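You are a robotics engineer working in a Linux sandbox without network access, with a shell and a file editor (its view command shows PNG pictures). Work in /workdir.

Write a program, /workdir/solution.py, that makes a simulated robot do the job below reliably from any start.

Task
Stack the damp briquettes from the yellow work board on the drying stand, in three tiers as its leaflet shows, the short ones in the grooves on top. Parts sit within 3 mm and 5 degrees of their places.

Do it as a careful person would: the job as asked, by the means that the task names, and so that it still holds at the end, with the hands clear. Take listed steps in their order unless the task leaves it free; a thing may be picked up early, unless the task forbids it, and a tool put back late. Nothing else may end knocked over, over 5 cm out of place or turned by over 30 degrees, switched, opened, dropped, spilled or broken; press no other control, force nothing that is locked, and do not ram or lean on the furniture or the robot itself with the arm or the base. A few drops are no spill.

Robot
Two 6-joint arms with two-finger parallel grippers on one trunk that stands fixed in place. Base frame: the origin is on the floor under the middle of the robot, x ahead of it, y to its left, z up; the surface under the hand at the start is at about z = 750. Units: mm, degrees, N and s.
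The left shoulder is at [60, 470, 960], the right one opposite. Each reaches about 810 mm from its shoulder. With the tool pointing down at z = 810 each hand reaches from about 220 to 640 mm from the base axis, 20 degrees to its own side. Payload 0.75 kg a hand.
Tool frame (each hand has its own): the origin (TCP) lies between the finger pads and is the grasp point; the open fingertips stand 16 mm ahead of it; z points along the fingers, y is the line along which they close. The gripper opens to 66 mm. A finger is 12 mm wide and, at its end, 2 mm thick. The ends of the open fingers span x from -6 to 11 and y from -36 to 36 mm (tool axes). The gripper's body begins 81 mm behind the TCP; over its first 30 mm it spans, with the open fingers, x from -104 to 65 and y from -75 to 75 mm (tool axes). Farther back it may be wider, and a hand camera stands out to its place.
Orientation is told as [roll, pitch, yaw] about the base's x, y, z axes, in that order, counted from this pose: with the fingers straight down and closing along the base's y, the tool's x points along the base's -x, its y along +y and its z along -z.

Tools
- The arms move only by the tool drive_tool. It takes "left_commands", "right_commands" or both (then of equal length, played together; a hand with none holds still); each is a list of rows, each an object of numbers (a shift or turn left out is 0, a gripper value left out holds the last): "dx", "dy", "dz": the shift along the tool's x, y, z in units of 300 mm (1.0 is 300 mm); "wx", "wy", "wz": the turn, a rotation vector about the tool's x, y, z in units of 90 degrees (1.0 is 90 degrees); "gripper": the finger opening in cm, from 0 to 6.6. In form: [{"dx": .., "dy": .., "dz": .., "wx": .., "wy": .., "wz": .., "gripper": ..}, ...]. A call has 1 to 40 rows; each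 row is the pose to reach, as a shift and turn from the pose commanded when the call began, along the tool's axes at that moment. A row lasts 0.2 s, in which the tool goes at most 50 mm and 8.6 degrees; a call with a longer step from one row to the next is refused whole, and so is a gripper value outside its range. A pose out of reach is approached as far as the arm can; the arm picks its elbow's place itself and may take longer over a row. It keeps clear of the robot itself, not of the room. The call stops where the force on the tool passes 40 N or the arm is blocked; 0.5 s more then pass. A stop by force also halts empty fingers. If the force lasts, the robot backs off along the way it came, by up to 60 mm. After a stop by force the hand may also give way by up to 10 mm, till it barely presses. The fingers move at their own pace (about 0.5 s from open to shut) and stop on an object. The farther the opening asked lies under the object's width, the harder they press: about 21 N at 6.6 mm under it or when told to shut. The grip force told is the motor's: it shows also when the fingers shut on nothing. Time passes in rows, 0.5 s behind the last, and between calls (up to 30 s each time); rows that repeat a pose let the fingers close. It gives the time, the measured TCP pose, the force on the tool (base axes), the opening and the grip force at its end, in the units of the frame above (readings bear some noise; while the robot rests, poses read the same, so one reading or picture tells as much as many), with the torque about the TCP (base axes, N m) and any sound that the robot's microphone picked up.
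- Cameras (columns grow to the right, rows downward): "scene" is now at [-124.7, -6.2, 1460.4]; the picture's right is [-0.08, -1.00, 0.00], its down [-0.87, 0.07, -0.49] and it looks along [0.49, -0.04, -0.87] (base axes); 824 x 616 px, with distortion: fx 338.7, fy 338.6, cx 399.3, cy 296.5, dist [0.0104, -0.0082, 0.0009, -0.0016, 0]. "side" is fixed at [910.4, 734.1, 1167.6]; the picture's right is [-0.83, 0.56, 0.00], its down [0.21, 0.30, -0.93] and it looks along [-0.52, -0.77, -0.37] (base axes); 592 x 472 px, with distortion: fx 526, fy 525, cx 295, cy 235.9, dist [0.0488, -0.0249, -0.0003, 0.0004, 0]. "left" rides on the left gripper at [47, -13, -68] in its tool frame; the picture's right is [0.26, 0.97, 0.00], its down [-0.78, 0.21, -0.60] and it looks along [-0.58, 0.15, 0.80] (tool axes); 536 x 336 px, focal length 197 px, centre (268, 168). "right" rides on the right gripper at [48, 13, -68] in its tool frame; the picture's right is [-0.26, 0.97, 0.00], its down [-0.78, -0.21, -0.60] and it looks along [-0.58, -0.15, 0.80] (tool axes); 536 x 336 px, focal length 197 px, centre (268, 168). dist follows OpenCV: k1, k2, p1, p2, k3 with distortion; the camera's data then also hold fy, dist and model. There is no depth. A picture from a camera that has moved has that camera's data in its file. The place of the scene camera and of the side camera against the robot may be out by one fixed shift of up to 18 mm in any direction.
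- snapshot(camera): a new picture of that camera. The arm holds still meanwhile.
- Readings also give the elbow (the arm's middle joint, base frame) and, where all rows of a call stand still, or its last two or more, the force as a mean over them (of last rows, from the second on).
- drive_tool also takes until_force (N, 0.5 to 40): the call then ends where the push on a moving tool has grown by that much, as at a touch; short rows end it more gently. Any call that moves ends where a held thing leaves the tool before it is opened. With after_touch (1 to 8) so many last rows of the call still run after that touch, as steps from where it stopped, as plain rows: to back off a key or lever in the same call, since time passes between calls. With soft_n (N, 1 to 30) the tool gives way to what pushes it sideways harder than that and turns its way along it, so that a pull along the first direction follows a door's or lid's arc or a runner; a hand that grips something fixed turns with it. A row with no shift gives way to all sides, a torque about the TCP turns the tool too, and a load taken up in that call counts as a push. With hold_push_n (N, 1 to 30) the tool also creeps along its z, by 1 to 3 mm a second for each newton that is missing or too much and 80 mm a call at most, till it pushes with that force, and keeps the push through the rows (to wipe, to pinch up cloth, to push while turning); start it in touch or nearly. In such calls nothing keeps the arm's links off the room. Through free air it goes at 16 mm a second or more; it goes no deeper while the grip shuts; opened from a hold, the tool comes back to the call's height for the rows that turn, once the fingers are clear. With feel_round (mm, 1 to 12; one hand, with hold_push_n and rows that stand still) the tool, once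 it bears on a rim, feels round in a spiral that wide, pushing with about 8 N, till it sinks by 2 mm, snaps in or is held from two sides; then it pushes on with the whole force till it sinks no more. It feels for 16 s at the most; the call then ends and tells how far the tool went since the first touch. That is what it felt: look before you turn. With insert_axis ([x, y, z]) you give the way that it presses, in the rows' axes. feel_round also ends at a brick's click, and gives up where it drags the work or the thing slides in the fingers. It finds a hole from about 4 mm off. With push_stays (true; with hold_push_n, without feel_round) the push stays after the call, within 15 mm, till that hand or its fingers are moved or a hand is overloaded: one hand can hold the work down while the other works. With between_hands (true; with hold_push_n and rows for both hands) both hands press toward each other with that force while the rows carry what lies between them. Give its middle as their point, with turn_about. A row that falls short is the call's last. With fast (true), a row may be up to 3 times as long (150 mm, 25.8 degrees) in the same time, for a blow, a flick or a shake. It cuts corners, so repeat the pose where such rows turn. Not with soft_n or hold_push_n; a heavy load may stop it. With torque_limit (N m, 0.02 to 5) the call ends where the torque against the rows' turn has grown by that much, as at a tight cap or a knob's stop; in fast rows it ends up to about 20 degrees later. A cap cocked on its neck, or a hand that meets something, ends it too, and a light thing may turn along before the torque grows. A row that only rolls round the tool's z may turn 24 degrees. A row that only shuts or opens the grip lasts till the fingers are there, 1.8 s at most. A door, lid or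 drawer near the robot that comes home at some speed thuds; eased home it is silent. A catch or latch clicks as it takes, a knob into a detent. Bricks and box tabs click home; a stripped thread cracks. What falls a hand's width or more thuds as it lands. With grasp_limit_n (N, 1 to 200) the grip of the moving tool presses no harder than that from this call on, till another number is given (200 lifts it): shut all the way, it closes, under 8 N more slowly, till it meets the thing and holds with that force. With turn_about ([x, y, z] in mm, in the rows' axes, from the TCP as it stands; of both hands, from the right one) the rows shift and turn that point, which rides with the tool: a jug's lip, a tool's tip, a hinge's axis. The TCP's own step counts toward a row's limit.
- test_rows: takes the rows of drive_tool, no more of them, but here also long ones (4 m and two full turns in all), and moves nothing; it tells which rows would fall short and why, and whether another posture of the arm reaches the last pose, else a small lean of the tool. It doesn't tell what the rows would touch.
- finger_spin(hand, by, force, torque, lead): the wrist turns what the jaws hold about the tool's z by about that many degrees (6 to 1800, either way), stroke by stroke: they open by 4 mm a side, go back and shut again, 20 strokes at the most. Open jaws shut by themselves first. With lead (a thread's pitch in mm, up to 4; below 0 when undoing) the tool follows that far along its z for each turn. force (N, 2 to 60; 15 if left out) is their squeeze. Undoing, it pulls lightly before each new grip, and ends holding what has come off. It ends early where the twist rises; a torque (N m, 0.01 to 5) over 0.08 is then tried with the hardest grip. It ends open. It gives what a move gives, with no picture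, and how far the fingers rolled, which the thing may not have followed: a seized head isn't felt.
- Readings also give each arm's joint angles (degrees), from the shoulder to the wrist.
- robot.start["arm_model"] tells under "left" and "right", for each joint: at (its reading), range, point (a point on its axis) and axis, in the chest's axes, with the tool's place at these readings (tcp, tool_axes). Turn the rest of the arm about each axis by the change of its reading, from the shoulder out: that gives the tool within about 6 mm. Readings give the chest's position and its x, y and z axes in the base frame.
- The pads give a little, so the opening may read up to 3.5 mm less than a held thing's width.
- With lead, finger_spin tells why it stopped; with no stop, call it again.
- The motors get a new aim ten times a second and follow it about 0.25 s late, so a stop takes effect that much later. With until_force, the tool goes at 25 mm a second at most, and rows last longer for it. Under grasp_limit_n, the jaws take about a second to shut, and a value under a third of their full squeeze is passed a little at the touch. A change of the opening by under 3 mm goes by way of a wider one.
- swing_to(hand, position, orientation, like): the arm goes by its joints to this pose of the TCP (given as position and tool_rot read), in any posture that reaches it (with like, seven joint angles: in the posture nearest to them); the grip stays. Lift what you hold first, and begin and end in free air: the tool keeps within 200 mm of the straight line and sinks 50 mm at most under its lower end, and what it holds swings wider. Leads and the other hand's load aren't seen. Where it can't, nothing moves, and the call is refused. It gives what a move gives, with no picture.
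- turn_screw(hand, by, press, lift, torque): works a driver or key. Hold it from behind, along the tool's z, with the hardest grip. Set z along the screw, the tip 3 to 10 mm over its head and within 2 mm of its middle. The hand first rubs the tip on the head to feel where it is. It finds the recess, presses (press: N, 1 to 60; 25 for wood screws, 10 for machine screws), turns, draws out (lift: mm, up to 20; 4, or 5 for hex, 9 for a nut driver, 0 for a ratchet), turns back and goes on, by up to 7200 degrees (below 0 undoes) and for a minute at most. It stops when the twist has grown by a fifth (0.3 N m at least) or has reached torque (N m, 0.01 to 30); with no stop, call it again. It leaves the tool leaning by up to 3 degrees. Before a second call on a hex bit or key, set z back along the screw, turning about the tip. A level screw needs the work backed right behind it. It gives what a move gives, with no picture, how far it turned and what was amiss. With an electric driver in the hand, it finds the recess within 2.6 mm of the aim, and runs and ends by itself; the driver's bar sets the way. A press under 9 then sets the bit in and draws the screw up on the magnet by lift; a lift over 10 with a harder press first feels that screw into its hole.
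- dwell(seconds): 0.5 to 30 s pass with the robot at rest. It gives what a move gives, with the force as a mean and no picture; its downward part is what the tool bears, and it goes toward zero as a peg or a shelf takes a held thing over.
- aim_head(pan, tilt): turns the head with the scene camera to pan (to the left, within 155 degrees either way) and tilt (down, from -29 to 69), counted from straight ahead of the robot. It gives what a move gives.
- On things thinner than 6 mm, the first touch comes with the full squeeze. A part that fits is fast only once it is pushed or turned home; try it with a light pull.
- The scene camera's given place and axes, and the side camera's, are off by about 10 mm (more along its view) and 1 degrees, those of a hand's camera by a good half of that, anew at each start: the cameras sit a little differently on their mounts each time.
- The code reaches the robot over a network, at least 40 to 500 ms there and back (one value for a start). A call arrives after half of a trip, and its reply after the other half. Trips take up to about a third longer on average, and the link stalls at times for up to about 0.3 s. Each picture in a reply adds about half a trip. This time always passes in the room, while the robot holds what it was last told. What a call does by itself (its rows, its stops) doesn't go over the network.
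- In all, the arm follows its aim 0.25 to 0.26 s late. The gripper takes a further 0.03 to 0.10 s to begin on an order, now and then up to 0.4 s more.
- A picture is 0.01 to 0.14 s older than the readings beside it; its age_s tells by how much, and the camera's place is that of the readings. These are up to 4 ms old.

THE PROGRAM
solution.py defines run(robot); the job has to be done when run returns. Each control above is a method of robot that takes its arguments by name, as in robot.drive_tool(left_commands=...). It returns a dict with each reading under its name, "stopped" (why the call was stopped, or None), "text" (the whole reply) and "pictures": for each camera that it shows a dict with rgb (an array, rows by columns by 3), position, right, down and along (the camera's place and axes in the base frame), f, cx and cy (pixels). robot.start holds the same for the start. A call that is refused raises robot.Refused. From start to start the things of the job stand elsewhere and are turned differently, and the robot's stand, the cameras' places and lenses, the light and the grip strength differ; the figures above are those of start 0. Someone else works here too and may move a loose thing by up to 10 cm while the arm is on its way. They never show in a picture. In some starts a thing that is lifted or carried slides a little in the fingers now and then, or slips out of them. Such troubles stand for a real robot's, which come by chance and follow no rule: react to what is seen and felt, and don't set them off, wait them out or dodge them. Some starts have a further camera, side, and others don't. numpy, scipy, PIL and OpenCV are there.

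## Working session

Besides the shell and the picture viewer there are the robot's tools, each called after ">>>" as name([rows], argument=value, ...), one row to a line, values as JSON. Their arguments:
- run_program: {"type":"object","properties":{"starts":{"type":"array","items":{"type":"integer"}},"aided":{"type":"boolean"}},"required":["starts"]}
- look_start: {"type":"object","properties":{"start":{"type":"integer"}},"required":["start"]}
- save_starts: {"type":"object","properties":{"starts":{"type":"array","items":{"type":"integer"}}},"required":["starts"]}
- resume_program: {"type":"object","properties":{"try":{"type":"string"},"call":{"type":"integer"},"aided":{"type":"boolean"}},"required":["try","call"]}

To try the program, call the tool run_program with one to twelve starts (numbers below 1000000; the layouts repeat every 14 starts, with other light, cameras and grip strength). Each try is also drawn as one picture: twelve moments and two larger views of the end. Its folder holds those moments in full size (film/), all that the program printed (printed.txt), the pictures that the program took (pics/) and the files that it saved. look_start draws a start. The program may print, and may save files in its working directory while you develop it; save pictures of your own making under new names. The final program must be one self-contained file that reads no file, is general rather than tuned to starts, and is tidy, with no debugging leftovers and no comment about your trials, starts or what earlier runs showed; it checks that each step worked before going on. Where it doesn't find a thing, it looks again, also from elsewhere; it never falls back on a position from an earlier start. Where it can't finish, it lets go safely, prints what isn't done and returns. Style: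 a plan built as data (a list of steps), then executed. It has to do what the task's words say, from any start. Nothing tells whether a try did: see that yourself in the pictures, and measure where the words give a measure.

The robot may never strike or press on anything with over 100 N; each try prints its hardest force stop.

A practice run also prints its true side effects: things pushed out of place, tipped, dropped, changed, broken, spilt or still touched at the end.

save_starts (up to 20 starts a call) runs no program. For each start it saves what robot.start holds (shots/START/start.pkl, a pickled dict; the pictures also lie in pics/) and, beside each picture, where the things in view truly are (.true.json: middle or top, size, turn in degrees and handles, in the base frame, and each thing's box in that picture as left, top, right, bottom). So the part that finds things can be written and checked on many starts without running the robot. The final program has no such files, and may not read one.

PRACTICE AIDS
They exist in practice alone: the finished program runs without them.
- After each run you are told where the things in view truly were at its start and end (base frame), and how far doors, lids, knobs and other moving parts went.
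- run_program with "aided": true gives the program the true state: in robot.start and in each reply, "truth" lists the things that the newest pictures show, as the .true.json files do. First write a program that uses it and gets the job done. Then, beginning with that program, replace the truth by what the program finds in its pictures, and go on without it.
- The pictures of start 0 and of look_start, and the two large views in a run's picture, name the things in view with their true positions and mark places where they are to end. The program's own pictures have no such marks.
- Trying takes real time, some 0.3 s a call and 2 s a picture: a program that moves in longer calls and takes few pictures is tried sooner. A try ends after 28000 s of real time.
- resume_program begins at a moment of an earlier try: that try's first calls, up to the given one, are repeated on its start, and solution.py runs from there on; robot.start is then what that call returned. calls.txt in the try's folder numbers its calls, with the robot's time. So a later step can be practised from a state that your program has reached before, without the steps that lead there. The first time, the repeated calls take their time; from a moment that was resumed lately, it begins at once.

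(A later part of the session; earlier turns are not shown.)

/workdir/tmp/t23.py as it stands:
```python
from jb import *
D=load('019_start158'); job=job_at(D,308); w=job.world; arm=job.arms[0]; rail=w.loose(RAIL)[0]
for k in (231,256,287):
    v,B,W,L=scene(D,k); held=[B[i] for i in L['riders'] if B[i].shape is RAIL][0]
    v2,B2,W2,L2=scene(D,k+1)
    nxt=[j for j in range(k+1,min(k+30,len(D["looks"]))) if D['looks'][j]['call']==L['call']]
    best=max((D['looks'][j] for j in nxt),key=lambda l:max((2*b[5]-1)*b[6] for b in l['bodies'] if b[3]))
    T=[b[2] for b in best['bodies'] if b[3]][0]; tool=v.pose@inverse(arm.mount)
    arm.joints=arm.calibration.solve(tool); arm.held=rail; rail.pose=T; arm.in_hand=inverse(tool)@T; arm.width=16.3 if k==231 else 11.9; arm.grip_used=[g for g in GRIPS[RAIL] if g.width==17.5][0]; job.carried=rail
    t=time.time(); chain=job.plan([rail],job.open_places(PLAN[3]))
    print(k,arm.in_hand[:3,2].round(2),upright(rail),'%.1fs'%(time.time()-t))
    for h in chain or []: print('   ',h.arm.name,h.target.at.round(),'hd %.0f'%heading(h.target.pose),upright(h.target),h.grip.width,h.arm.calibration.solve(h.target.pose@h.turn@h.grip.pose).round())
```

```bash
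cd /workdir && cat src/a_geom.py src/b_shapes.py src/d_arm.py
```

```text
import contextlib
import itertools
from collections import namedtuple

import cv2
import numpy as np
from scipy.spatial.transform import Rotation


class Trouble(Exception):
    """Something did not work out."""


class Slid(Trouble):
    """A held part may have slid in the fingers, so that the rest of its way has to be planned anew."""


# ---------------------------------------------------------------- poses (4 x 4, or arrays of them; mm and degrees)

X, Y, Z = np.eye(3)
DOWN = np.diag([-1.0, 1.0, -1.0])     # the tool's axes with the fingers straight down


def pose(position=(0, 0, 0), axes=np.eye(3)):
    position = np.asarray(position, float)
    T = np.zeros(np.broadcast_shapes(position.shape[:-1], axes.shape[:-2]) + (4, 4))
    T[..., :3, :3], T[..., :3, 3], T[..., 3, 3] = axes, position, 1
    return T


def turn(axis, degrees):
    vector = np.asarray(axis, float) * np.asarray(degrees, float)[..., None]
    return Rotation.from_rotvec(vector.reshape(-1, 3), degrees=True).as_matrix().reshape(*vector.shape, 3)


def turned(axis, degrees):
    return pose(axes=turn(axis, degrees))


def turn_of(axes):
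    """The rotation vector of a rotation matrix, in degrees."""
    return Rotation.from_matrix(axes.reshape(-1, 3, 3)).as_rotvec(degrees=True).reshape(axes.shape[:-1])


def inverse(T):
    return np.linalg.inv(T)


def apply(T, points):
    shift = T[:3, 3] if T.ndim == 2 else T[..., None, :3, 3]
    return np.asarray(points, float) @ np.swapaxes(T[..., :3, :3], -1, -2) + shift


def shifted(T, by):
    return pose(T[..., :3, 3] + by, T[..., :3, :3])


def step_pose(step):
    """The pose of a step: a shift in mm and a rotation vector in degrees."""
    return pose(step[..., :3], turn(step[..., 3:], 1))


def step_of(T):
    return np.concatenate([T[..., :3, 3], turn_of(T[..., :3, :3])], -1)


def step_between(A, B):
    """The step from pose A to pose B, along the world's axes."""
    return step_of(pose(B[..., :3, 3] - A[..., :3, 3], B[..., :3, :3] @ np.swapaxes(A[..., :3, :3], -1, -2)))


def unit(v):
    return v / (np.linalg.norm(v, axis=-1, keepdims=True) + 1e-12)


def size(v):
    return float(np.linalg.norm(v))


def heading(T):
    """The direction of a pose's x axis seen from above, in degrees."""
    return float(np.degrees(np.arctan2(T[1, 0], T[0, 0])))


def levelled(T):
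    """The pose rolled about its x axis till its y axis is level."""
    across = unit(np.cross(Z, T[:3, 0]))
    return pose(T[:3, 3], np.c_[T[:3, 0], across, np.cross(T[:3, 0], across)])


# ---------------------------------------------------------------- shapes

NOTHING, WOOD, PEG, BLUE, COAL, YELLOW, ORANGE, FINGER, WHITE = range(9)


class Solid:
    """A convex piece, lofted through rings of corners, with points along its edges."""

    def __init__(self, rings, material, smooth=False, spacing=2.5):
        rings = np.asarray(rings, float)
        levels, n = rings.shape[:2]
        self.material, self.corners = material, rings.reshape(-1, 3)
        middle = self.corners.mean(0)

        def plane(face):
            centre = face.mean(0)
            normal = unit(np.cross(face - centre, np.roll(face, -1, 0) - centre).sum(0))
            normal *= np.sign(normal @ (centre - middle))
            return np.r_[normal, normal @ centre]

        caps = [plane(rings[0]), plane(rings[-1])]
        sides = [[plane(np.array([rings[k, i - 1], rings[k, i], rings[k + 1, i], rings[k + 1, i - 1]]))
                  for i in range(n)] for k in range(levels - 1)]
        self.planes = np.array(caps + sum(sides, []))
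        bands = [[caps[0]] * n] + sides + [[caps[1]] * n]
        edges = [(rings[k, i - 1], rings[k, i], bands[k][i], bands[k + 1][i])
                 for k in range(levels) for i in range(n)]
        edges += [(rings[k, i], rings[k + 1, i], sides[k][i], sides[k][(i + 1) % n])
                  for k in range(levels - 1) for i in range(n)]
        rows = []
        for a, b, left, right in edges:
            count = max(1, int(size(b - a) / spacing + 0.37))
            rows += [np.r_[a + (b - a) * (j + 0.5) / count, unit(b - a), left[:3], right[:3], smooth]
                     for j in range(count)]
        self.edges = np.array(rows)

    def hit(self, origin, rays):
        """How far along each ray the piece begins (inf for a miss), and on which face."""
        toward = rays @ self.planes[:, :3].T
        reach = (self.planes[:, 3] - self.planes[:, :3] @ origin) / np.where(toward == 0, 1e-12, toward)
        entries = np.where(toward < 0, reach, -np.inf)
        face, enter = entries.argmax(1), entries.max(1)
        leave = np.where(toward >= 0, reach, np.inf).min(1)
        return np.where((enter < leave) & (enter > 0), enter, np.inf), face

    def distance(self, points):
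        """A lower bound of each point's distance from the piece, below zero inside it."""
        return (points @ self.planes[:, :3].T - self.planes[:, 3]).max(1)


def box(low, high, material, spacing=2.5):
    (a, b, c), (d, e, f) = low, high
    return Solid([[(a, b, z), (d, b, z), (d, e, z), (a, e, z)] for z in (c, f)], material, spacing=spacing)


def lathe(profile, material, place, n):
    """A round piece about the z axis of place, from (height, radius) pairs."""
    angles = (np.arange(n) + 0.5) * 2 * np.pi / n
    rings = [apply(place, np.c_[r * np.cos(angles), r * np.sin(angles), np.full(n, z)]) for z, r in profile]
    return Solid(rings, material, smooth=True)


class Shape:
    def __init__(self, name, solids):
        self.name, self.solids = name, solids
        self.edges = np.vstack([s.edges for s in solids])
        self.corners = np.vstack([s.corners for s in solids])
        self.hull = box(self.corners.min(0) - 0.1, self.corners.max(0) + 0.1, NOTHING, spacing=1e4)
        self.probes = self.edges[::1 + len(self.edges) // 150, :3]


class Body:
    """A shape at a pose. Slack is how far a fit may move it: mm along its own axes, degrees about its pivot."""

    def __init__(self, shape, T, place=None):
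        self.shape, self.pose, self.slack, self.pivot = shape, T, None, pose()
        self.support, self.seen = 0.0, 0
        self.place = place     # for a stacked part, its place on the stand
        self.twins = []        # other poses in which it would look much the same from afar

    @property
    def at(self):
        return self.pose[:3, 3]


def gaps(points, bodies, radii=0.0, enough=40.0):
    """How far each ball is from the nearest of these bodies, up to enough."""
    nearest, radii = np.full(len(points), enough), np.broadcast_to(radii, len(points))
    for body in bodies:
        local = (points - body.at) @ body.pose[:3, :3]
        near = np.flatnonzero(body.shape.hull.distance(local) - radii < nearest)
        for solid in body.shape.solids if len(near) else ():
            nearest[near] = np.minimum(nearest[near], solid.distance(local[near]) - radii[near])
    return nearest


# ---------------------------------------------------------------- the things of the job (mm)
# A part's x axis runs along its length. A briquette's origin is its middle, a rail's is level with its feet.

TABLE_TOP, BOARD_TOP = 750.0, 759.0     # these two heights define the program's world frame
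BOARD_HALF = np.array([174.5, 329.5])
RADIUS, NOTCH_PITCH, RAIL_GAP, FIRST_TIER, TIER, PEG_AT = 17.5, 54.0, 56.0, 28.0, 56.0, 121.0


def rail_solids(y, foot, under, top):
    """Two legs with pegs, and between them a beam with teeth."""
    solids = [box((-108, y - 7, under), (108, y + 7, top), WOOD)]
    teeth = [((x - 18.8, 0), (x + 18.8, 0), (x, 13.8)) for x in (-NOTCH_PITCH, 0, NOTCH_PITCH)]
    for end in (-1, 1):
        x = end * PEG_AT
        solids += [box((x - 13, y - 13, foot), (x + 13, y + 13, top), WOOD),
                   lathe([(0, 5.3), (11.6, 5.3), (14.9, 3.1)], PEG, pose((x, y, top)), 12)]
        teeth.append(((end * 89, 0), (end * 104.4, 0), (end * 104.4, 10.9)))
    return solids + [Solid([[(x, y + face, top + z) for x, z in tooth] for face in (-7, 7)], WOOD) for tooth in teeth]


def briquette(name, half):
    profile = [(-half, 15), (5.1 - half, 18.2), (half - 5.1, 18.2), (half, 15)]
    return Shape(name, [lathe(profile, COAL, turned(Y, 90), 20)])


def finger(side):
    """A finger in the tool's axes, with its pad at y = 0. Only its first piece is exact."""
    def ring(z, back, front, inner, outer):
        return [(front, side * inner, z), (back, side * inner, z), (back, side * outer, z), (front, side * outer, z)]

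    tip, waist = ring(16, -1.1, 8.7, -0.1, 1.4), ring(-14, -12.2, 14.8, 3, 14.3)
    knee, root = ring(-38, -23, 22, 6, 30), ring(-81, -42, 22, 11, 62)
    return Shape("finger", [Solid([tip, waist], FINGER, spacing=1), Solid([waist, knee], FINGER, spacing=1e3),
                            Solid([knee, root], FINGER, spacing=1e3)])


LONG, SHORT = briquette("long briquette", 41.4), briquette("short briquette", 25.8)
RAIL = Shape("rail", rail_solids(0, 0, 45, TIER))
STAND = Shape("stand", [box((-139, -57, 0), (139, 57, 17), BLUE)]
              + rail_solids(-RAIL_GAP / 2, 17, 17, FIRST_TIER) + rail_solids(RAIL_GAP / 2, 17, 17, FIRST_TIER))
BOARD = Shape("board", [box((*-BOARD_HALF, TABLE_TOP - BOARD_TOP), (*BOARD_HALF, 0), YELLOW, spacing=5)])
TABLE = Shape("table", [box((0, -900, -300), (1000, 900, 0), ORANGE, spacing=1e4)])
LEAFLET = Shape("leaflet", [box((0, -214, 0), (191, 214, 4), NOTHING, spacing=1e4),
                            Solid([[(0, y, 0), (25, y, 0), (158, y, 268), (151, y, 268)] for y in (-214, 214)],
                                  NOTHING, spacing=1e4)])
BIN = Shape("bin", [box((-220, -160, 0), (240, 160, 100), NOTHING, spacing=1e4)])
PLATFORM = Shape("robot's platform", [box((-400, -700, 700), (170, 700, 850), NOTHING, spacing=1e4)])
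FINGERS = {side: finger(side) for side in (-1, 1)}
# ---------------------------------------------------------------- an arm's kinematics, and the errors of its readings

STRAIGHTEST = 16.0     # the elbow stays bent by at least this much
JOINT_AXES = np.array([Z, Y, Y, Z, Y, Z])


class Linkage:
    """Waist, shoulder, elbow and a three-joint wrist. With all joints at zero the arm would point straight up."""

    def __init__(self, start, hand):
        model = start["arm_model"][hand]
        real = [i for i, axis in enumerate(model["axis"]) if any(axis)]
        chest = pose(start["chest position"], np.array(start["chest axes"], float).T)
        _, self.shoulder, elbow, _, wrist, _ = apply(chest, np.array(model["point"])[real])
        tool = chest @ pose(model["tcp"], np.array(model["tool_axes"]).T)
        self.upper, self.fore, self.hand = size(elbow - self.shoulder), size(wrist - elbow), size(tool[:3, 3] - wrist)
        zeros = (self.solve(tool) - np.array(model["at"])[real]) * JOINT_AXES[:, 1]
        self.low, self.high = np.array(model["range"])[real].T + zeros

    def links(self, joints):
        """The pose of the far end of each link. The last one is the tool's."""
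        T, links = pose(self.shoulder), []
        for k, length in enumerate((0, self.upper, self.fore, 0, 0, self.hand)):
            T = T @ turned(JOINT_AXES[k], joints[..., k]) @ pose(length * Z)
            links.append(T)
        return links

    def forward(self, joints):
        return self.links(joints)[-1]

    def solve(self, T, straightest=0.0):
        """The joints for a pose of the tool. Where that is too far, the wrist stops short of it."""
        x, y, z = np.moveaxis(T[..., :3, 3] - self.hand * T[..., :3, 2] - self.shoulder, -1, 0)
        cosine = (x * x + y * y + z * z - self.upper ** 2 - self.fore ** 2) / (2 * self.upper * self.fore)
        waist, elbow = np.arctan2(y, x), np.arccos(np.clip(cosine, -1, np.cos(np.radians(straightest))))
        shoulder = (np.arctan2(np.hypot(x, y), z)
                    - np.arctan2(self.fore * np.sin(elbow), self.upper + self.fore * np.cos(elbow)))
        M = turn(Y, -np.degrees(shoulder + elbow)) @ turn(Z, -np.degrees(waist)) @ T[..., :3, :3]
        wrist = (np.arctan2(M[..., 1, 2], M[..., 0, 2]), np.arccos(np.clip(M[..., 2, 2], -1, 1)),
                 np.arctan2(M[..., 2, 1], -M[..., 2, 0]))
        return np.degrees(np.stack([waist, shoulder, elbow, *wrist], -1))

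    def spare(self, joints):
        """How far the joint nearest to an end of its range is from that end."""
        return np.minimum(joints - self.low, self.high - joints).min(-1)

    @staticmethod
    def loads(joints):
        """How hard gravity turns each joint, as a share of the most that it could."""
        _, shoulder, elbow, roll, pitch, _ = np.moveaxis(np.radians(joints), -1, 0)
        out, up = np.sin(shoulder + elbow), np.cos(shoulder + elbow)
        return np.stack([0 * out, (np.sin(shoulder) + out) / 2, out, -out * np.sin(roll) * np.sin(pitch),
                         out * np.cos(roll) * np.cos(pitch) + up * np.sin(pitch), 0 * out], -1)

    def divide(self, corners, mm, degrees):
        """Postures from the first to the last of these, in steps of the tool no longer than that."""
        path = [corners[0]]
        for a, b in zip(corners[:-1], corners[1:]):
            tools = self.forward(np.linspace(a, b, 9))
            steps = np.linalg.norm(step_between(tools[:-1], tools[1:]).reshape(-1, 2, 3), axis=-1)
            path += list(np.linspace(a, b, 2 + int(8 * (steps / (mm, degrees)).max()))[1:])


class Calibration:
    """Where the tool truly is in the world for given joint readings, learnt from pictures by a Kalman filter."""

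    SPREAD = np.array([0.7, 0.7, 0.5, 1.6, 1.8, 2.6,       # the joints' zeros
                       0.0, 0.3, 0.9, 1.1, 1.0, 0.0,       # how far they give under load
                       15., 15., 6.0, 0.5, 0.5, 1.0,       # the robot against the world frame, about MIDDLE
                       0.8, 0.8, 0.8, 0.3, 0.3, 0.3,       # the tool against the wrist
                       0.9, 0.9, 0.9, 0.2, 0.2, 0.2])      # the rest, which holds only nearby
    MIDDLE = pose((400, 0, BOARD_TOP))

    def __init__(self, linkage):
        self.linkage, self.errors, self.doubt = linkage, np.zeros(30), np.diag(self.SPREAD ** 2)

    def split(self, errors):
        zeros, give, base, hand, rest = np.split(errors, 5, -1)
        return zeros, give, self.MIDDLE @ step_pose(base) @ inverse(self.MIDDLE), step_pose(hand + rest)

    def links(self, joints, errors=None):
        zeros, give, base, hand = self.split(self.errors if errors is None else errors)
        links = [base @ T for T in self.linkage.links(joints + zeros + give * self.linkage.loads(joints))]
        return links[:-1] + [links[-1] @ hand]

    def forward(self, joints, errors=None):
        return self.links(joints, errors)[-1]

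    def solve(self, T):
        zeros, give, base, hand = self.split(self.errors)
        bent = self.linkage.solve(inverse(base) @ T @ inverse(hand), STRAIGHTEST + zeros[2] + give[2]) - zeros
        return bent - give * self.linkage.loads(bent - give * self.linkage.loads(bent))

    def rates(self, joints):
        """How the tool steps along its own axes for a unit of each error."""
        nudged = self.forward(joints, self.errors + np.eye(30) * 1e-3)
        return step_of(inverse(self.forward(joints)) @ nudged).T / 1e-3

    def tool_doubt(self, joints):
        rates = self.rates(joints)
        return rates @ self.doubt @ rates.T

    def correct(self, joints, step, doubt_left):
        """Take in that the tool was seen that step away from where it was believed to be."""
        before = self.tool_doubt(joints)
        gain = self.doubt @ self.rates(joints).T @ inverse(before)
        self.errors = self.errors + gain @ step
        self.doubt = self.doubt - gain @ (before - doubt_left) @ gain.T

    def age(self, mm):
        """The tool has gone so far, and what held nearby fades."""
        keep = np.r_[np.ones(24), np.full(6, np.exp(-mm / 300))]
        fresh = 1 - keep ** 2 + np.r_[np.zeros(24), np.full(6, 0.05)]
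        self.errors, self.doubt = self.errors * keep, self.doubt * np.outer(keep, keep) + np.diag(fresh * self.SPREAD ** 2)


# ---------------------------------------------------------------- driving an arm

ROW_KEYS, ROW_UNITS = ("dx", "dy", "dz", "wx", "wy", "wz"), np.array([300, 300, 300, 90, 90, 90])
OPEN = 66.0
# A joint's reading less its aim, after turning forward and after turning back: unloaded, and the rise at full load.
LAGS = np.array([[-0.15, -0.25, -0.3, -0.15, -0.2, -0.15], [0.15, -0.1, 0.25, 0.15, 0.2, 0.15]])
SAGS = np.array([[0, 0.8, 0.4, 0.5, 0.25, 0], [0, 2.7, 0.6, 0.5, 0.25, 0]])
LAG_SPREAD = np.array([0.3, 0.8, 0.7, 0.6, 0.6, 0.5])


class Arm:
    """One arm, with its camera and what it holds. Friction is met by aiming each joint past its goal."""

    def __init__(self, robot, name):
        self.robot, self.name = robot, name
        self.linkage = Linkage(robot.start, name)
        self.calibration = Calibration(self.linkage)
        self.lags = LAGS.copy()
        self.held = self.in_hand = self.grip_used = self.grain = self.joints = None
        self.mishaps = []     # poses of the tool that led to trouble
        self.read(robot.start)
        self.aim = self.linkage.forward(self.joints)
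        self.mount = inverse(self.aim) @ View(robot.start["pictures"][name]).pose

    @property
    def tool(self):
        return self.calibration.forward(self.joints)

    def fingers(self):
        return [Body(FINGERS[side], self.tool @ pose(Y * side * self.width / 2)) for side in (-1, 1)]

    def read(self, reply):
        axes = Rotation.from_euler("xyz", reply[self.name + "_tool_rot"], degrees=True).as_matrix() @ DOWN
        reading = pose(reply[self.name + "_position"], axes)
        if self.joints is not None:
            step = step_between(self.linkage.forward(self.joints), reading)
            self.calibration.age(size(step[:3]) + 3 * size(step[3:]))
        self.joints, self.width = self.linkage.solve(reading), reply[self.name + "_gripper_width"]
        if self.held is not None:
            self.held.pose = self.tool @ self.in_hand
            if self.width < 5:
                self.held = None

    def send(self, aims, opening=None, **options):
        """Run through these poses, given as the robot would read them. Tells why it was stopped, if it was."""
        rows = [dict(zip(ROW_KEYS, map(float, step / ROW_UNITS))) for step in step_of(inverse(self.aim) @ aims)]
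        if opening is not None:
            rows[0]["gripper"] = min(opening, OPEN) / 10
        reply = self.robot.drive_tool(**{self.name + "_commands": rows}, **options)
        self.aim = aims[-1]
        self.read(reply)
        return reply["stopped"]

    def aim_for(self, joints, sense=0):
        """What to aim at so that the joints come to rest there, turning forward (1), back (-1) or left at ease (0)."""
        forward, back = self.lags + SAGS * self.linkage.loads(joints)
        return joints - (forward + back) / 2 - sense * (forward - back) / 2

    def take_aim(self):
        """Make the pose that the robot commands known again. Only for free air."""
        aim = self.linkage.forward(self.aim_for(self.joints))
        angles = Rotation.from_matrix(aim[:3, :3] @ DOWN).as_euler("xyz", degrees=True)
        with contextlib.suppress(self.robot.Refused):
            self.read(self.robot.swing_to(hand=self.name, position=aim[:3, 3].tolist(), orientation=angles.tolist()))
            self.aim = aim

    def follow(self, aims, opening=None, **options):
        """Run through these aims for the joints. After a stop, rise clear and give up."""
        aims, held = self.linkage.divide([self.linkage.solve(self.aim), *aims], 48, 8.3)[1:], self.held
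        for part in np.array_split(aims, 1 + len(aims) // 21):
            stopped = self.send(self.linkage.forward(part), opening, **options)
            stopped = stopped or (self.held is not held and "its fingers are empty")
            if stopped:
                self.aim = self.linkage.forward(self.joints)
                self.send(shifted(self.aim, np.outer([25, 50], Z)))
                self.take_aim()
                raise Trouble(f"the {self.name} arm was stopped: {stopped}")

    def drive(self, path, opening=None, free=True):
        """Lead the joints through these postures. In free air, learn how far they lag behind their aims."""
        path = np.clip(path, self.linkage.low + 1, self.linkage.high - 1)
        steps = np.diff([self.joints, *path], axis=0)
        if np.abs(steps).max() > 45:
            raise Trouble(f"the {self.name} wrist would flip over")
        sense, aims = np.zeros(6), []
        for joints, step in zip(path, steps):
            sense = np.where(np.abs(step) > 0.01, np.sign(step), sense)
            aims.append(self.aim_for(joints, sense))
        self.follow(aims + aims[-1:], opening)
        if np.abs(self.joints - path[-1]).max() > 5:
            self.take_aim()
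            raise Trouble(f"the {self.name} arm did not get where it was sent")
        if free:
            surprise = (self.joints - path[-1]) * np.abs(sense)
            self.lags += surprise * np.where([sense > 0, sense < 0], 0.35, 0.1)
            self.lags = self.lags.clip(LAGS - LAG_SPREAD, LAGS + LAG_SPREAD)

    def travel(self, corners, opening=None):
        """Go through these postures, easing off at the end."""
        path = self.linkage.divide([self.joints, *corners], 42, 7.5)
        self.drive([*path[1:-1], *(path[-1] + (path[-2] - path[-1]) * share for share in (0.35, 0.08, 0))], opening)

    def glide(self, T, pace=10.0, free=True):
        """Go to a pose in a straight line, pace mm a row."""
        here = self.tool
        step = step_of(inverse(here) @ T)
        rows = 1 + int(max(size(step[:3]), 3 * size(step[3:])) / pace)
        shares = np.r_[np.arange(1, rows), rows - 0.25, rows] / rows
        self.drive(self.calibration.solve(here @ step_pose(np.outer(shares, step))), free=free)

    def settle(self, T, tolerance, tries=3):
        """Trim the pose till it is within the tolerance of T, sparing the joints with most friction."""
        for _ in range(tries):
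            miss = step_between(self.tool, T) / tolerance
            if np.abs(miss).max() <= 1:
                return
            ease = np.array([1.0, 0.4, 0.4, 1.0, 1.0, 1.0])
            nudged = self.calibration.forward(self.joints + np.diag(ease) * 1e-3)
            rates = (step_between(self.tool, nudged) / 1e-3 / tolerance).T
            change = ease * np.linalg.solve(rates.T @ rates + 0.5 * np.eye(6), rates.T @ miss)
            self.drive([self.joints + np.where(np.abs(change) > 0.025, change, 0)])

    def grip(self, opening, force=200):
        """Move the fingers, with the joints left at ease."""
        self.follow([self.aim_for(self.joints)] * (3 if opening else 6), opening, grasp_limit_n=force)

    def snapshot(self):
        view = View(self.robot.snapshot(camera=self.name)["pictures"][self.name])
        view.pose = self.tool @ self.mount
        return view
```

```bash
cd /workdir && cat src/e_world.py && cat build.py tmp/jb.py tmp/devtail.py
```

```text
# ---------------------------------------------------------------- what lies where

COUNTS = {LONG: 12, SHORT: 3, RAIL: 4}
ON_FEET = np.eye(4)
ON_SIDE = pose((0, -35, 13), turn(X, -90))       # a rail that lies on its side, in the frame of its footprint
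FLAT = np.array([5, 5, 0.01, 0.01, 0.01, 3])     # slack of a thing that can only slide about
SEARCHED_MARGIN = 190                            # parts are looked for up to this far off the board


def upright(body):
    """Whether a part rests the way it is to be stacked."""
    return body.pose[2, 2] > 0.9 if body.shape is RAIL else abs(body.pose[2, 0]) < 0.5


class World:
    """The fixtures and the parts, as far as they have been seen."""

    def __init__(self, view):
        yellow, orange = view.likeness(YELLOW), view.likeness(ORANGE)
        board = find_one(view, np.maximum(yellow, 0) - np.maximum(orange, 0), BOARD, BOARD_TOP,
                         range(-90, 90, 10), near=np.array([450, 0]), within=400)
        if board is None or board.fill < 0.15:
            raise Trouble("the work board is not in view")
        self.board, self.platform = Body(BOARD, board.pose), Body(PLATFORM, pose())
        self.table, self.stand = Body(TABLE, self.find_table(view)), Body(STAND, self.find_stand(view))
        self.clutter, self.parts = [], []
        self.last_seen = {shape: [] for shape in COUNTS}     # where parts were before they went missing
        self.mirages = []                                    # where a closer look showed nothing
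        for _ in range(2):
            self.level(view, (24, 10, 5), 2.5)
            self.clutter = self.find_clutter(view)
        self.survey(view)
        self.level(view, (5, 4), 1)

    @property
    def bodies(self):
        return [self.stand, self.board, self.table, self.platform] + self.clutter + self.parts

    def loose(self, shape=None):
        return [p for p in self.parts if p.place is None and shape in (None, p.shape)]

    def missing(self, shape):
        return COUNTS[shape] - sum(p.shape is shape for p in self.parts)

    def forget(self, part):
        self.parts.remove(part)
        self.last_seen[part.shape].append(part.at)

    def find_table(self, view):
        """The middle of the table's near edge, or of where the table begins to show."""
        edges = self.board.pose @ pose([(-BOARD_HALF[0] - x, 0, TABLE_TOP - BOARD_TOP) for x in range(0, 200, 4)])
        lines = view.project(apply(edges, np.outer(range(-300, 301, 20), Y)))
        bare = (view.sample(view.likeness(ORANGE), lines) > 0).mean(1) > 0.15
        return edges[np.flatnonzero(bare).max(initial=0)]

    def find_stand(self, view):
        image = np.maximum(view.likeness(BLUE), 0) - np.maximum(view.likeness(YELLOW), 0)
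        stand = find_one(view, image, STAND, BOARD_TOP, range(-180, 0, 10), near=self.board.at, within=250)
        if stand is None or stand.fill < 0.1:
            raise Trouble("the drying stand is not in view")
        return stand.pose

    def level(self, view, spans, scale):
        """Set the camera's height and tilt by the board and what stands on it."""
        self.board.slack = self.stand.slack = FLAT * scale
        self.give_slack(self.parts)
        fit(view, self.bodies, [self.stand, self.board] + self.parts, np.diag([0, 0, 6, 0.6, 0.6, 0]) ** 2 * scale ** 2,
            pose(self.board.at), spans=spans)
        self.board.slack = self.stand.slack = None
        self.table.pose = self.find_table(view)

    def find_clutter(self, view):
        """The leaflet, and a bin at each end of the board where there is no bare table."""
        clutter, orange = [], view.likeness(ORANGE)
        for side in (-1, 1):
            strip = apply(self.board.pose, [(x, side * (BOARD_HALF[1] + y), -9) for x in range(-150, 151, 30)
                                            for y in (40, 70, 100)])
            if (view.sample(orange, view.project(strip)[None]) > 0).mean() < 0.1:
                clutter.append(Body(BIN, self.board.pose @ pose((0, side * (BOARD_HALF[1] + 160), TABLE_TOP - BOARD_TOP))))
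        white = view.likeness(WHITE)
        white[:] = np.maximum(white, 0) - np.maximum(orange, 0) * 2
        leaflet = find_one(view, white, LEAFLET, TABLE_TOP, range(-60, 61, 10), near=self.board.at, within=900)
        return clutter + ([Body(LEAFLET, leaflet.pose)] if leaflet is not None and leaflet.fill > 0.4 else [])

    def over_board(self, points, margin=0.0):
        return (np.abs(apply(inverse(self.board.pose), points)[..., :2]) < BOARD_HALF + margin).all(-1)

    def resting(self, shape, spot, angle, stance=ON_FEET):
        """The pose of a part that rests on the board, on the table or across the board's edge."""
        along = np.array([-PEG_AT, PEG_AT]) if shape is RAIL else np.linspace(-1, 1, 9) * shape.corners[:, 0].max()
        level = pose((*spot[:2], 0), turn(Z, angle))
        ground = np.where(self.over_board(apply(level, np.outer(along, X))), BOARD_TOP, TABLE_TOP)
        slopes = np.linspace(-0.25, 0.25, 51)
        heights = (ground - np.outer(slopes, along)).max(1) + np.abs(slopes)
        k = heights.argmin()
        lean = pose((0, 0, heights[k] + (0 if shape is RAIL else RADIUS)), turn(Y, -np.degrees(slopes[k])))
        return level @ lean @ stance

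    def give_slack(self, parts):
        """Loose parts may slide; at the board's edge they may also lean."""
        for part in parts:
            corners = apply(part.pose, part.shape.hull.corners)
            at_edge = self.over_board(corners, 6).any() and not self.over_board(corners).all()
            rise, lean = (2.5, 4) if at_edge or self.on_stand(part) else (0.4, 0.4)
            part.pivot = pose()
            if self.camouflaged(part):
                part.slack = np.array([1, 1, 0.3, 0.01, 0.3, 1])
            elif part.place is not None:
                part.slack = np.array([0.7, 0.7, 0.7, 0.5, 0.3, 0.3] if part.shape is RAIL else [2, 2, 0.5, 0.01, 0.5, 2])
            elif part.shape is not RAIL:
                part.slack = np.array([4, 4, rise, 0.01, lean, 4])
            elif upright(part):
                part.slack = np.array([4, 4, rise, lean, lean / 4, 2])
            else:
                part.slack = np.array([4, rise, 4, lean + 2, 2, lean / 4])
        return parts

    def unexplained(self, view, material, others):
        """Where the picture shows this material, other than on things that are known."""
        image = view.likeness(material)
        for body in others:
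            if body.shape not in (BOARD, TABLE):
                blank(view, image, body)
        return image

    def spots(self, view, image, height, pitch):
        """Points of a grid over the work area round which the image marks something."""
        far = BOARD_HALF + SEARCHED_MARGIN
        grid = np.mgrid[-far[0]:far[0]:pitch, -far[1]:far[1]:pitch].reshape(2, -1).T
        grid = apply(self.board.pose, np.c_[grid, np.full(len(grid), height)])
        pixels = view.project(grid[:, None] + np.mgrid[-4:5, -4:5, 0:1].reshape(3, -1).T * pitch / 8)
        solid = cv2.erode((image > 0).astype(np.float32), None)
        return grid[(view.sample(solid, pixels) * view.shows(pixels)).sum(1) > 2]

    def settled(self, view, find, stance):
        """A found part, moved along the line of sight to where it can rest."""
        middle = find.shape.corners.mean(0)
        pixel = view.project(apply(find.pose, middle))[None]
        above = apply(stance, middle)[2] + (0 if find.shape is RAIL else RADIUS)
        spot = view.onto(pixel, BOARD_TOP + above)[0]
        if not self.over_board(spot):
            spot = view.onto(pixel, TABLE_TOP + above)[0]
        spot -= turn(Z, heading(find.pose)) @ apply(stance, middle)
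        return Body(find.shape, self.resting(find.shape, spot, heading(find.pose), stance))

    def on_stand(self, part):
        """Whether a part lies on the stand or on the stack, in its place or not."""
        return (np.abs(apply(inverse(self.stand.pose), part.at)[:2]) < STAND.corners[:, :2].max(0)).all()

    def camouflaged(self, part):
        """Whether a part is a short one on the stack. Dark on dark, it has few true edges and many false ones."""
        return part.shape is SHORT and self.on_stand(part)

    def borne_out(self, part):
        """Whether the last close look showed a part where it is believed to be."""
        return part.support > (0.37 if self.camouflaged(part) else 0.53)

    def in_work_area(self, points):
        beyond = np.maximum(np.abs(apply(inverse(self.board.pose), points)[..., :2]) - BOARD_HALF, 0)
        return (np.linalg.norm(beyond, axis=-1) < SEARCHED_MARGIN) & (apply(inverse(self.table.pose), points)[..., 0] > 0)

    def has_room(self, part):
        """Whether a part would not stick deep in something that is known."""
        others = [b for b in self.bodies if b is not part and b.shape not in (BOARD, TABLE, LEAFLET)]
        return (gaps(apply(part.pose, part.shape.probes), others) < -4).mean() < 0.08

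    def admit(self, view, finds, stances, covers, least_support):
        """Fit new finds to the picture's edges, each in the stance that suits it best, and keep those that match."""
        new = [self.settled(view, find, stances[0]) for find in finds]
        if new:
            fit(view, self.bodies + covers + new, self.give_slack(new), spans=(10, 5, 4))
        for part, find in zip(new, finds):
            if len(stances) > 1:
                twins = [self.settled(view, find, stance) for stance in stances]
                choose(view, self.bodies + covers, part, self.give_slack(twins))
                part.twins = [twin.pose for twin in twins]
            doubted = any(size(part.at - spot) < 20 for spot in self.mirages)
            clear = part.support > least_support and part.seen > (40 if doubted else 8)
            if clear and self.in_work_area(part.at) and self.has_room(part):
                self.parts.append(part)

    def discover(self, view, shapes, material, headings, stances, covers):
        """Add the parts of these shapes that the picture shows and that are not yet known."""
        image = self.unexplained(view, material, self.bodies + covers)
        guesses = [(shape, self.resting(shape, spot, angle, stances[0]))
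                   for spot in self.spots(view, image, RADIUS, 70) for shape in shapes for angle in headings]
        self.admit(view, search(view, image, guesses, 40, 0.45), stances, covers, 0.62 if material == WOOD else 0.75)

    def discover_standing_rails(self, view, covers):
        """Add a rail between each two pegs, dark reddish spots on wood, that have wood between them."""
        wood = self.unexplained(view, WOOD, self.bodies + covers)
        width = int(22 * view.f[0] / size(view.pose[:3, 3] - self.stand.at)) | 1
        green, disc = view.rgb[..., 1], cv2.getStructuringElement(cv2.MORPH_ELLIPSE, (width, width))
        dip = cv2.GaussianBlur(cv2.morphologyEx(green, cv2.MORPH_CLOSE, disc) - green, (0, 0), width / 8)
        marked = (dip == cv2.dilate(dip, disc)) & (dip > 0.3 * green) & (tint_of(view.rgb)[..., 0] > 0.07)
        marked &= cv2.blur(np.maximum(view.likeness(WOOD), 0), (width, width)) > 0.15
        pegs = view.onto(np.argwhere(marked)[:, ::-1], BOARD_TOP + TIER + 5)
        templates = []
        for a, b in itertools.combinations(pegs[self.in_work_area(pegs)], 2):
            if abs(size(b - a) - 2 * PEG_AT) < 12:
                angle = np.degrees(np.arctan2(b[1] - a[1], b[0] - a[0]))
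                templates.append(Template(view, RAIL, pose((a + b) / 2 - (TIER + 5) * Z, turn(Z, angle)), 3))
        finds = []
        while templates and len(finds) <= self.missing(RAIL):
            find = max((t.best(wood) for t in templates), key=lambda f: f.score)
            if find.fill < 0.1:
                break
            finds.append(find)
            blank(view, wood, find, grow=0)
            templates = [t for t in templates if np.abs(apply(inverse(find.pose), t.pose[:3, 3])[:2] / (200, 22)).max() > 1]
        self.admit(view, finds, [ON_FEET], covers, 0.55)

    def survey(self, view, covers=(), held=()):
        """Follow the loose parts, forget those that are gone, and add those that are new."""
        loose, covers = [p for p in self.loose() if not self.on_stand(p) and p not in held], list(covers)
        if loose:
            fit(view, self.bodies + covers, self.give_slack(loose), spans=(6, 4))
        for part in loose:
            if part.support < 0.45 and part.seen > 8:
                self.forget(part)
        self.add_new(view, covers)

    def add_new(self, view, covers):
        if self.missing(RAIL) > 0:
            self.discover_standing_rails(view, covers)
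        if self.missing(RAIL) > 0:
            self.discover(view, [RAIL], WOOD, range(-180, 180, 6), [ON_SIDE, ON_FEET], covers)
        self.discover(view, [LONG, SHORT], COAL, range(-90, 90, 12), [ON_FEET], covers)
import sys,glob
src='\n\n'.join(open(f).read().strip('\n')+'\n' for f in ['src/%s.py'%m for m in ('a_geom','b_shapes','c_view','c2_search','d_arm','e_world','f_plan','g_job')])
if 'final' not in sys.argv:
    src+=open('tmp/devtail.py').read()
    for a in sys.argv[1:]: src+='\n'+open(a).read()
open('solution.py','w').write(src); compile(src,'solution.py','exec'); print(src.count('\n'),'lines')
# offline Job from a logged state: job=job_at(run, call)
from lk import *
exec(open('/workdir/src/g_job.py').read())
ALL_PLACES=[p for s in PLAN for p in s.places]
def job_at(D,call):
    class R: start=D['start']; Refused=Exception
    job=Job(R); s=D['end'] if call is None else D['states'][max(k for k in D['states'] if k<=call)]
    def body(n,T,i,extra): return Body(SH[n],np.array(T),None if i is None else ALL_PLACES[i])
    w=job.world=World.__new__(World); job.eye=s['eye']; w.mirages=[]; w.last_seen={s:[] for s in COUNTS}
    w.stand,w.board,w.table,w.platform=[body(*b) for b in s['fixed']]; w.clutter=[body(*b) for b in s['clutter']]; w.parts=[body(*b) for b in s['parts']]
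    for a,d in zip(job.arms,s['arms']):
        a.calibration.errors,a.calibration.doubt,a.lags,a.mount,a.aim,a.joints,a.width=(d[k] for k in ('errors','doubt','lags','mount','aim','joints','width'))
    for a in job.arms: a.lags=LAGS.copy()
    return job


# ================================================================ DEV
import pickle, time, traceback, builtins
DEV = dict(calls=[], log=[], looks=[], t0=time.process_time())
def note(*a): DEV['log'].append('%d %.0f ' % (len(DEV['calls']), DEV.get('clock', 0)) + ' '.join(str(x) for x in a))
def print(*a):
    note('PRINT', *a); builtins.print(len(DEV['calls']), str(a[0])[:150])
    if str(a[0]).startswith('Stopped'): note(traceback.format_exc()[-1200:])
def f1(v, n=1): return ' '.join('%.*f' % (n, x) for x in np.ravel(v))
class Recorder:
    def __init__(s, robot): s.robot, s.start, s.Refused = robot, robot.start, robot.Refused
    def __getattr__(s, name):
        def call(**kw):
            t = time.time(); rep = getattr(s.robot, name)(**kw); DEV.setdefault('wall', []).append(time.time() - t)
            keep = {k: v for k, v in rep.items() if k != 'text' or rep.get('stopped')}
            DEV['calls'].append((name, kw, keep)); DEV['clock'] = rep.get('clock', DEV.get('clock', 0))
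            if rep.get('stopped'): note('STOP', rep['stopped'], [f1(rep[h + k], 0) for h in ('left', 'right') for k in ('_position', '_wrist_force')])
            return rep
        return call
def wrap(cls, name, before=None, after=None):
    inner = getattr(cls, name)
    def outer(*a, **k):
        c = before(*a, **k) if before else None
        r = inner(*a, **k)
        if after: after(c, r, *a, **k)
        return r
    setattr(cls, name, outer)
def tag(b): return b.shape.name[:2].upper() if b.place is not None else b.shape.name[:2]
_fit = fit
def fit(view, bodies, wanted, doubt=None, pivot=None, riders=(), spans=(14, 6, 4)):
    p0, v0, t = [b.pose for b in bodies], view.pose, time.process_time()
    r = _fit(view, bodies, wanted, doubt, pivot, riders, spans)
    DEV['looks'].append(dict(call=len(DEV['calls']), v0=v0, v=view.pose, doubt=doubt, pivot=pivot, spans=spans, riders=[bodies.index(b) for b in riders],
        bodies=[(b.shape.name if b.shape.name != 'finger' else 'finger%d' % (1 if b.shape is FINGERS[1] else -1), a, b.pose, b in wanted, b.slack, b.support, b.seen) for a, b in zip(p0, bodies)]))
    if doubt is not None or len(wanted) > 1: note('  fit#%d' % (len(DEV['looks']) - 1), 'step', f1(r[0]), '|', ' '.join('%s%s%.0f/%d' % ('*' if b in riders else '', tag(b), 100 * b.support, b.seen) for b in wanted if b.seen > 7), '%.1fs' % (time.process_time() - t))
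    return r
def _dr(c, r, arm, path, *a, **k):
    note('    drive', arm.name[0], len(path), 'miss', f1(step_between(arm.calibration.forward(path[-1]), arm.tool)), 'dq', f1(path[-1] - c, 2), 'err', f1(arm.joints - path[-1], 2), 'F', f1(DEV['calls'][-1][2][arm.name + '_wrist_force'], 0))
wrap(Arm, 'drive', lambda arm, *a, **k: arm.joints, _dr)
wrap(Arm, 'grip', None, lambda c, r, arm, *a, **k: note('   grip', a, arm.width, DEV['calls'][-1][2][arm.name + '_finger_force']))
def _hold(word):
    def f(job, h, *a):
        T = h.target.pose @ h.turn @ h.grip.pose
        note(word, h.arm.name, h.target.shape.name[:5], f1(h.target.at, 0), 'hd %.0f' % heading(h.target.pose), 'place' if h.target.place is not None else '', 'z', f1(T[:3, 2], 2), 'grip', f1(h.grip.pose[:3, 3]), 'q', f1(h.arm.calibration.solve(T), 0))
    return f
def _put(c, r, job, h, *a):
    S = job.world.stand.pose
    note('PLACED', ' ; '.join('%s %s' % (tag(p), f1((inverse(S) @ p.pose - p.place)[:3, 3]) + ' %.1fd' % misfit(p, S @ p.place)[2]) for p in job.world.parts if p.place is not None and p.place is h.target.place), 'lags', f1(h.arm.lags, 2))
wrap(Job, 'take', _hold('TAKE')); wrap(Job, 'put', _hold('PUT'), _put)
def _lk(c, r, job, arm, *a, **k):
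    if arm.held is not None: note('   inhand', '%.0f/%.0f' % (100 * arm.held.support, arm.held.seen), 'at', f1(apply(inverse(job.world.stand.pose), arm.held.at)), '|', f1(arm.in_hand[:3, 3]), 'axis', f1(arm.in_hand[:3, 0], 3), 'up', f1(arm.in_hand[:3, 2], 2), 'w', arm.width)
wrap(Job, 'look', None, _lk)
wrap(Grain, 'has_moved', None, lambda c, r, *a: note('   grain moved') if r else None)
SHAPES = {s.name: s for s in (LONG, SHORT, RAIL, STAND, BOARD, TABLE, LEAFLET, BIN, PLATFORM)}
ALL_PLACES = [p for s in PLAN for p in s.places]
def state_of(job):
    w = job.world
    body = lambda b: (b.shape.name, b.pose, next((i for i, p in enumerate(ALL_PLACES) if p is b.place), None), {k: v for k, v in vars(b).items() if k not in ('shape', 'pose', 'place')})
    return dict(eye=job.eye, fixed=[body(b) for b in (w.stand, w.board, w.table, w.platform)], clutter=[body(b) for b in w.clutter], parts=[body(b) for b in w.parts],
                arms=[dict(errors=a.calibration.errors, doubt=a.calibration.doubt, lags=a.lags.copy(), mount=a.mount, aim=a.aim, joints=a.joints, width=a.width, held=a.held is not None) for a in job.arms])
def restore(job, s):
    def body(n, T, i, extra):
        b = Body(SHAPES[n], np.array(T), None if i is None else ALL_PLACES[i]); return b
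    w = job.world = World.__new__(World); job.eye = np.array(s['eye'])
    w.stand, w.board, w.table, w.platform = [body(*b) for b in s['fixed']]; w.clutter = [body(*b) for b in s['clutter']]; w.parts = [body(*b) for b in s['parts']]; w.mirages = []; w.last_seen = {s: [] for s in COUNTS}
    for a, d in zip(job.arms, s['arms']):
        a.calibration.errors, a.calibration.doubt, a.lags, a.mount, a.aim, a.joints, a.width = (np.array(d[k]) if k != 'width' else d[k] for k in ('errors', 'doubt', 'lags', 'mount', 'aim', 'joints', 'width'))
def _sv(job):
    DEV.setdefault('states', {})[len(DEV['calls'])] = state_of(job); note('SCENE')
wrap(Job, 'scene_view', lambda job: _sv(job) if job.world else None)
wrap(Job, 'survey', None, lambda c, r, job: note('SURVEY', [len(job.world.loose(s)) for s in (LONG, SHORT, RAIL)], 'cpu %.0f' % (time.process_time() - DEV['t0'])))
wrap(Job, 'get_ready', lambda job: DEV.__setitem__('job', job))
_run = run
def run(robot):
    rec = Recorder(robot)
    try:
        HOOK(rec) if 'HOOK' in globals() else _run(rec)
    except Exception:
        print(traceback.format_exc()[-900:])
    finally:
        job = DEV.pop('job', None)
        if job and job.world: DEV['end'] = state_of(job)
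        DEV['start'] = dict(rec.start)
        open('log.txt', 'w').write('\n'.join(DEV['log']) + '\n')
        for _, _, rep in DEV['calls']:
            for p in (rep.get('pictures') or {}).values():
                if isinstance(p['rgb'], np.ndarray): p['rgb'] = cv2.imencode('.png', p['rgb'])[1].tobytes()
        pickle.dump(DEV, open('dev.pkl', 'wb'))
```

```bash
cd /workdir/tmp && OMP_NUM_THREADS=1 timeout 500 python3 t23.py; grep -n "TAKE\|PUT\|PRINT\|inhand" ../runs/019_start158/log.txt | sed -n '/rail/,$p' | tail -60 | cut -c1-200
```

```text
231 [ 0.13 -0.93 -0.35] False 1.0s
256 [-0.03 -0.99 -0.17] True 2.5s
    left [485. 272. 783.] hd -41 True 11.9 [-51.  70.  92.  97. 101. 119.]
    left [569. 229. 779.] hd 120 False 11.9 [-35.  74.  29.  14.  82.  29.]
    left [569. 229. 779.] hd 120 False 26 [ -33.   44.  103.   80.   38. -126.]
    left [538. 130. 766.] hd 120 True 26 [-15.  75.  36. -31. 100. -38.]
    left [538. 130. 766.] hd 120 True 14 [-32.  59.  51.  -8.  55.  36.]
    left [432.  49. 843.] hd -90 True 14 [-44.  50.  53. -11.  65.  54.]
287 [-0.03 -0.99 -0.16] True 2.5s
    left [471. 253. 771.] hd -29 True 11.9 [-54.  66.  84.  79.  93. 124.]
    left [569. 229. 779.] hd 120 False 11.9 [-35.  75.  29.  14.  82.  30.]
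    left [569. 229. 779.] hd 120 False 26 [ -33.   44.  103.   80.   38. -126.]
    left [538. 130. 766.] hd 120 True 26 [-15.  75.  36. -31. 100. -38.]
    left [538. 130. 766.] hd 120 True 14 [-32.  59.  51.  -8.  55.  36.]
    left [432.  49. 843.] hd -90 True 14 [-44.  50.  53. -11.  65.  54.]
194:149 306    inhand 87/119 at -1.2 -29.0 71.7 | 24.9 0.3 76.5 axis -0.862 -0.005 -0.507 up 0.51 0.00 -0.86 w 13.1
198:152 309    inhand 88/126 at -0.5 -28.8 45.6 | 24.7 0.3 76.5 axis -0.861 -0.005 -0.509 up 0.51 0.00 -0.86 w 13.1
201:154 312    inhand 90/114 at -0.5 -27.3 27.3 | 24.1 0.3 76.8 axis -0.856 -0.003 -0.517 up 0.52 0.00 -0.86 w 13.1
211:160 323 TAKE left long  333 284 775 hd 79  z -0.00 -0.02 -1.00 grip 3.8 0.0 5.0 q -32 31 114 -1 34 74
221:169 339    inhand 77/75 at -233.2 -69.9 49.4 | 3.3 -0.0 5.3 axis -1.000 -0.005 -0.002 up 0.00 0.00 -1.00 w 34.3
222:169 339 PUT left long  405 130 861 hd -0 place z -0.00 0.00 -1.00 grip 3.4 0.0 5.3 q -43 43 70 0 65 -39
225:171 345    inhand 94/61 at -81.0 -0.5 131.8 | 3.2 0.0 5.5 axis -1.000 -0.005 -0.001 up 0.00 -0.00 -1.00 w 34.3
230:175 350    inhand 89/63 at -81.0 0.1 103.8 | 3.0 0.0 5.4 axis -1.000 -0.003 0.004 up -0.00 -0.00 -1.00 w 34.3
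240:181 362 TAKE left long  585 269 777 hd -90  z -0.00 -0.00 -1.00 grip 3.8 0.0 5.0 q -20 68 41 0 70 74
252:193 383    inhand 90/72 at -219.9 181.9 47.2 | 4.1 0.1 4.8 axis -1.000 -0.002 -0.002 up 0.00 -0.00 -1.00 w 34.3
253:193 383 PUT left long  404 76 861 hd -0 place z -0.00 0.00 -1.00 grip 4.2 -0.1 4.8 q -47 51 56 0 71 -43
256:195 388    inhand 88/61 at -25.8 0.6 128.7 | 4.3 0.0 4.7 axis -1.000 -0.002 0.001 up -0.00 -0.00 -1.00 w 34.3
262:200 395    inhand 87/51 at -27.2 -0.0 102.1 | 4.4 0.0 4.8 axis -1.000 -0.002 -0.002 up 0.00 -0.00 -1.00 w 34.3
272:206 406 TAKE right long  543 -159 777 hd 27  z 0.23 0.12 -0.97 grip 2.4 0.0 5.8 q 34 64 50 -4 53 4
282:216 427    inhand 79/69 at 208.0 138.1 43.4 | 4.0 0.0 5.3 axis -0.966 0.001 0.260 up -0.26 -0.00 -0.97 w 34.3
283:216 427 PUT right long  404 -32 860 hd -0 place z 0.26 -0.00 -0.97 grip 2.5 -0.1 6.2 q 56 57 46 -15 71 56
286:218 431    inhand 88/69 at 78.3 -0.6 131.6 | 4.0 0.1 5.2 axis -0.965 -0.002 0.264 up -0.26 0.00 -0.96 w 34.3
292:223 438    inhand 88/65 at 81.6 0.6 103.6 | 4.0 0.1 5.2 axis -0.966 -0.001 0.257 up -0.26 0.00 -0.97 w 34.3
302:229 450 TAKE left long  643 269 776 hd -94  z 0.31 -0.02 -0.95 grip 3.8 1.9 8.8 q -20 66 45 7 50 75
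314:241 472    inhand 88/74 at -219.0 234.6 45.5 | 3.8 -0.1 8.2 axis -1.000 -0.004 0.011 up -0.01 -0.21 -0.98 w 35.2
315:241 472 PUT left long  404 22 861 hd -0 place z 0.01 -0.21 -0.98 grip 3.7 1.8 8.0 q -48 52 54 -8 62 -41
318:244 479    inhand 89/56 at 29.4 -3.7 132.0 | 5.4 -0.2 7.9 axis -1.000 -0.001 0.002 up -0.00 -0.21 -0.98 w 35.2
324:249 485    inhand 86/61 at 26.8 0.8 104.8 | 4.5 -0.2 8.1 axis -1.000 0.002 0.007 up -0.01 -0.21 -0.98 w 35.2
329:253 490    inhand 85/57 at 27.1 -0.3 101.9 | 5.3 -0.3 7.8 axis -1.000 0.006 0.007 up -0.01 -0.21 -0.98 w 35.2
339:259 502 TAKE left rail 605 48 759 hd -90  z 0.57 -0.26 -0.78 grip -23.8 -1.7 53.4 q -38 65 49 17 27 50
351:271 524    inhand 92/73 at -1.0 197.6 26.4 | -13.4 -28.3 48.6 axis -0.962 0.020 0.272 up -0.21 0.58 -0.79 w 15.1
352:271 524 PUT left rail 464 252 759 hd 150  z -0.51 -0.34 -0.79 grip -25.6 -1.3 51.8 q -16 66 47 -27 91 -151
355:275 538    inhand 88/60 at -203.8 59.0 28.7 | -13.2 -28.2 48.2 axis -0.962 0.020 0.273 up -0.21 0.57 -0.79 w 15.1
361:280 544    inhand 92/64 at -204.2 59.0 1.9 | -13.2 -28.3 47.9 axis -0.962 0.020 0.273 up -0.21 0.57 -0.79 w 15.1
371:286 556 TAKE left rail 465 254 761 hd 150  z -0.00 0.00 -1.00 grip 3.8 0.0 55.0 q -27 44 79 0 55 7
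381:295 574    inhand 87/94 at -206.7 59.2 28.9 | 3.3 0.1 57.0 axis -1.000 -0.004 -0.012 up 0.01 0.00 -1.00 w 13.1
382:295 574 PUT left rail 376 49 843 hd -90 place z 0.00 0.01 -1.00 grip 3.9 -0.1 57.0 q -52 50 51 1 78 42
385:297 578    inhand 84/90 at 1.5 -28.1 130.4 | 3.3 0.0 56.9 axis -1.000 -0.003 -0.010 up 0.01 0.00 -1.00 w 13.1
389:300 582    inhand 88/95 at 0.3 -28.1 102.8 | 3.3 -0.1 57.0 axis -1.000 -0.003 -0.009 up 0.01 0.01 -1.00 w 13.1
392:302 585    inhand 88/92 at -0.2 -27.8 83.6 | 3.3 -0.2 57.1 axis -1.000 -0.003 -0.010 up 0.01 0.01 -1.00 w 13.1
402:308 597 TAKE left rail 653 48 759 hd -90  z 0.57 -0.26 -0.78 grip 31.2 0.6 51.8 q -34 75 30 10 35 -121
412:318 617    inhand 85/157 at -1.8 246.7 26.4 | 18.0 29.5 49.2 axis -0.956 0.037 -0.291 up 0.21 -0.60 -0.77 w 15.6
413:318 617 PUT left rail 464 252 759 hd 150  z -0.54 -0.34 -0.77 grip 30.5 0.4 51.9 q -16 69 42 -28 95 30
416:321 628    inhand 92/144 at -224.0 68.8 28.9 | 19.7 46.6 35.0 axis -0.868 0.064 -0.492 up 0.13 -0.93 -0.35 w 16.3
422:326 639    inhand 94/139 at -205.8 75.1 29.1 | 19.3 46.5 35.4 axis -0.869 0.060 -0.490 up 0.14 -0.92 -0.36 w 16.2
427:330 643    inhand 98/112 at -223.2 80.0 23.5 | 32.1 48.8 15.2 axis -0.976 0.063 -0.209 up -0.03 -0.99 -0.17 w 11.9
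432:334 649    inhand 98/105 at -213.5 74.6 29.0 | 32.2 48.8 15.1 axis -0.975 0.063 -0.211 up -0.03 -0.99 -0.16 w 11.9
437:338 653    inhand 99/102 at -210.9 69.3 20.2 | 32.2 48.8 14.8 axis -0.976 0.064 -0.208 up -0.03 -0.99 -0.16 w 11.9
442:342 657    inhand 98/102 at -207.9 64.4 11.4 | 32.2 48.8 14.7 axis -0.976 0.063 -0.208 up -0.03 -0.99 -0.16 w 11.9
447:346 662    inhand 98/104 at -203.7 65.3 13.2 | 32.3 48.8 14.7 axis -0.976 0.063 -0.208 up -0.03 -0.99 -0.16 w 11.9
452:350 666    inhand 98/102 at -204.3 66.3 12.1 | 32.3 48.8 14.5 axis -0.976 0.064 -0.206 up -0.03 -0.99 -0.16 w 11.9
453:350 666 PRINT second pair of rails: the rail could not be brought home
454:350 666 PRINT second pair of rails: no hand can bring the rail there
460:352 672 PRINT second pair of rails: no hand can bring the rail there
461:352 672 PRINT second pair of rails: no hand can bring the rail there
462:352 672 PRINT second pair of rails: no hand can bring the rail there
467:353 672 PRINT second pair of rails: no hand can bring the rail there
468:353 672 PRINT second pair of rails: no hand can bring the rail there
469:353 672 PRINT second pair of rails: no hand can bring the rail there
474:354 672 PRINT second pair of rails: no hand can bring the rail there
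475:354 672 PRINT second pair of rails: no hand can bring the rail there
476:354 672 PRINT second pair of rails: no hand can bring the rail there
481:355 672 PRINT second pair of rails: no hand can bring the rail there
482:355 672 PRINT Stopped: the second pair of rails makes no headway.
495:359 710 PRINT Not done: second pair of rails, third tier, middle groove, outer grooves.
```

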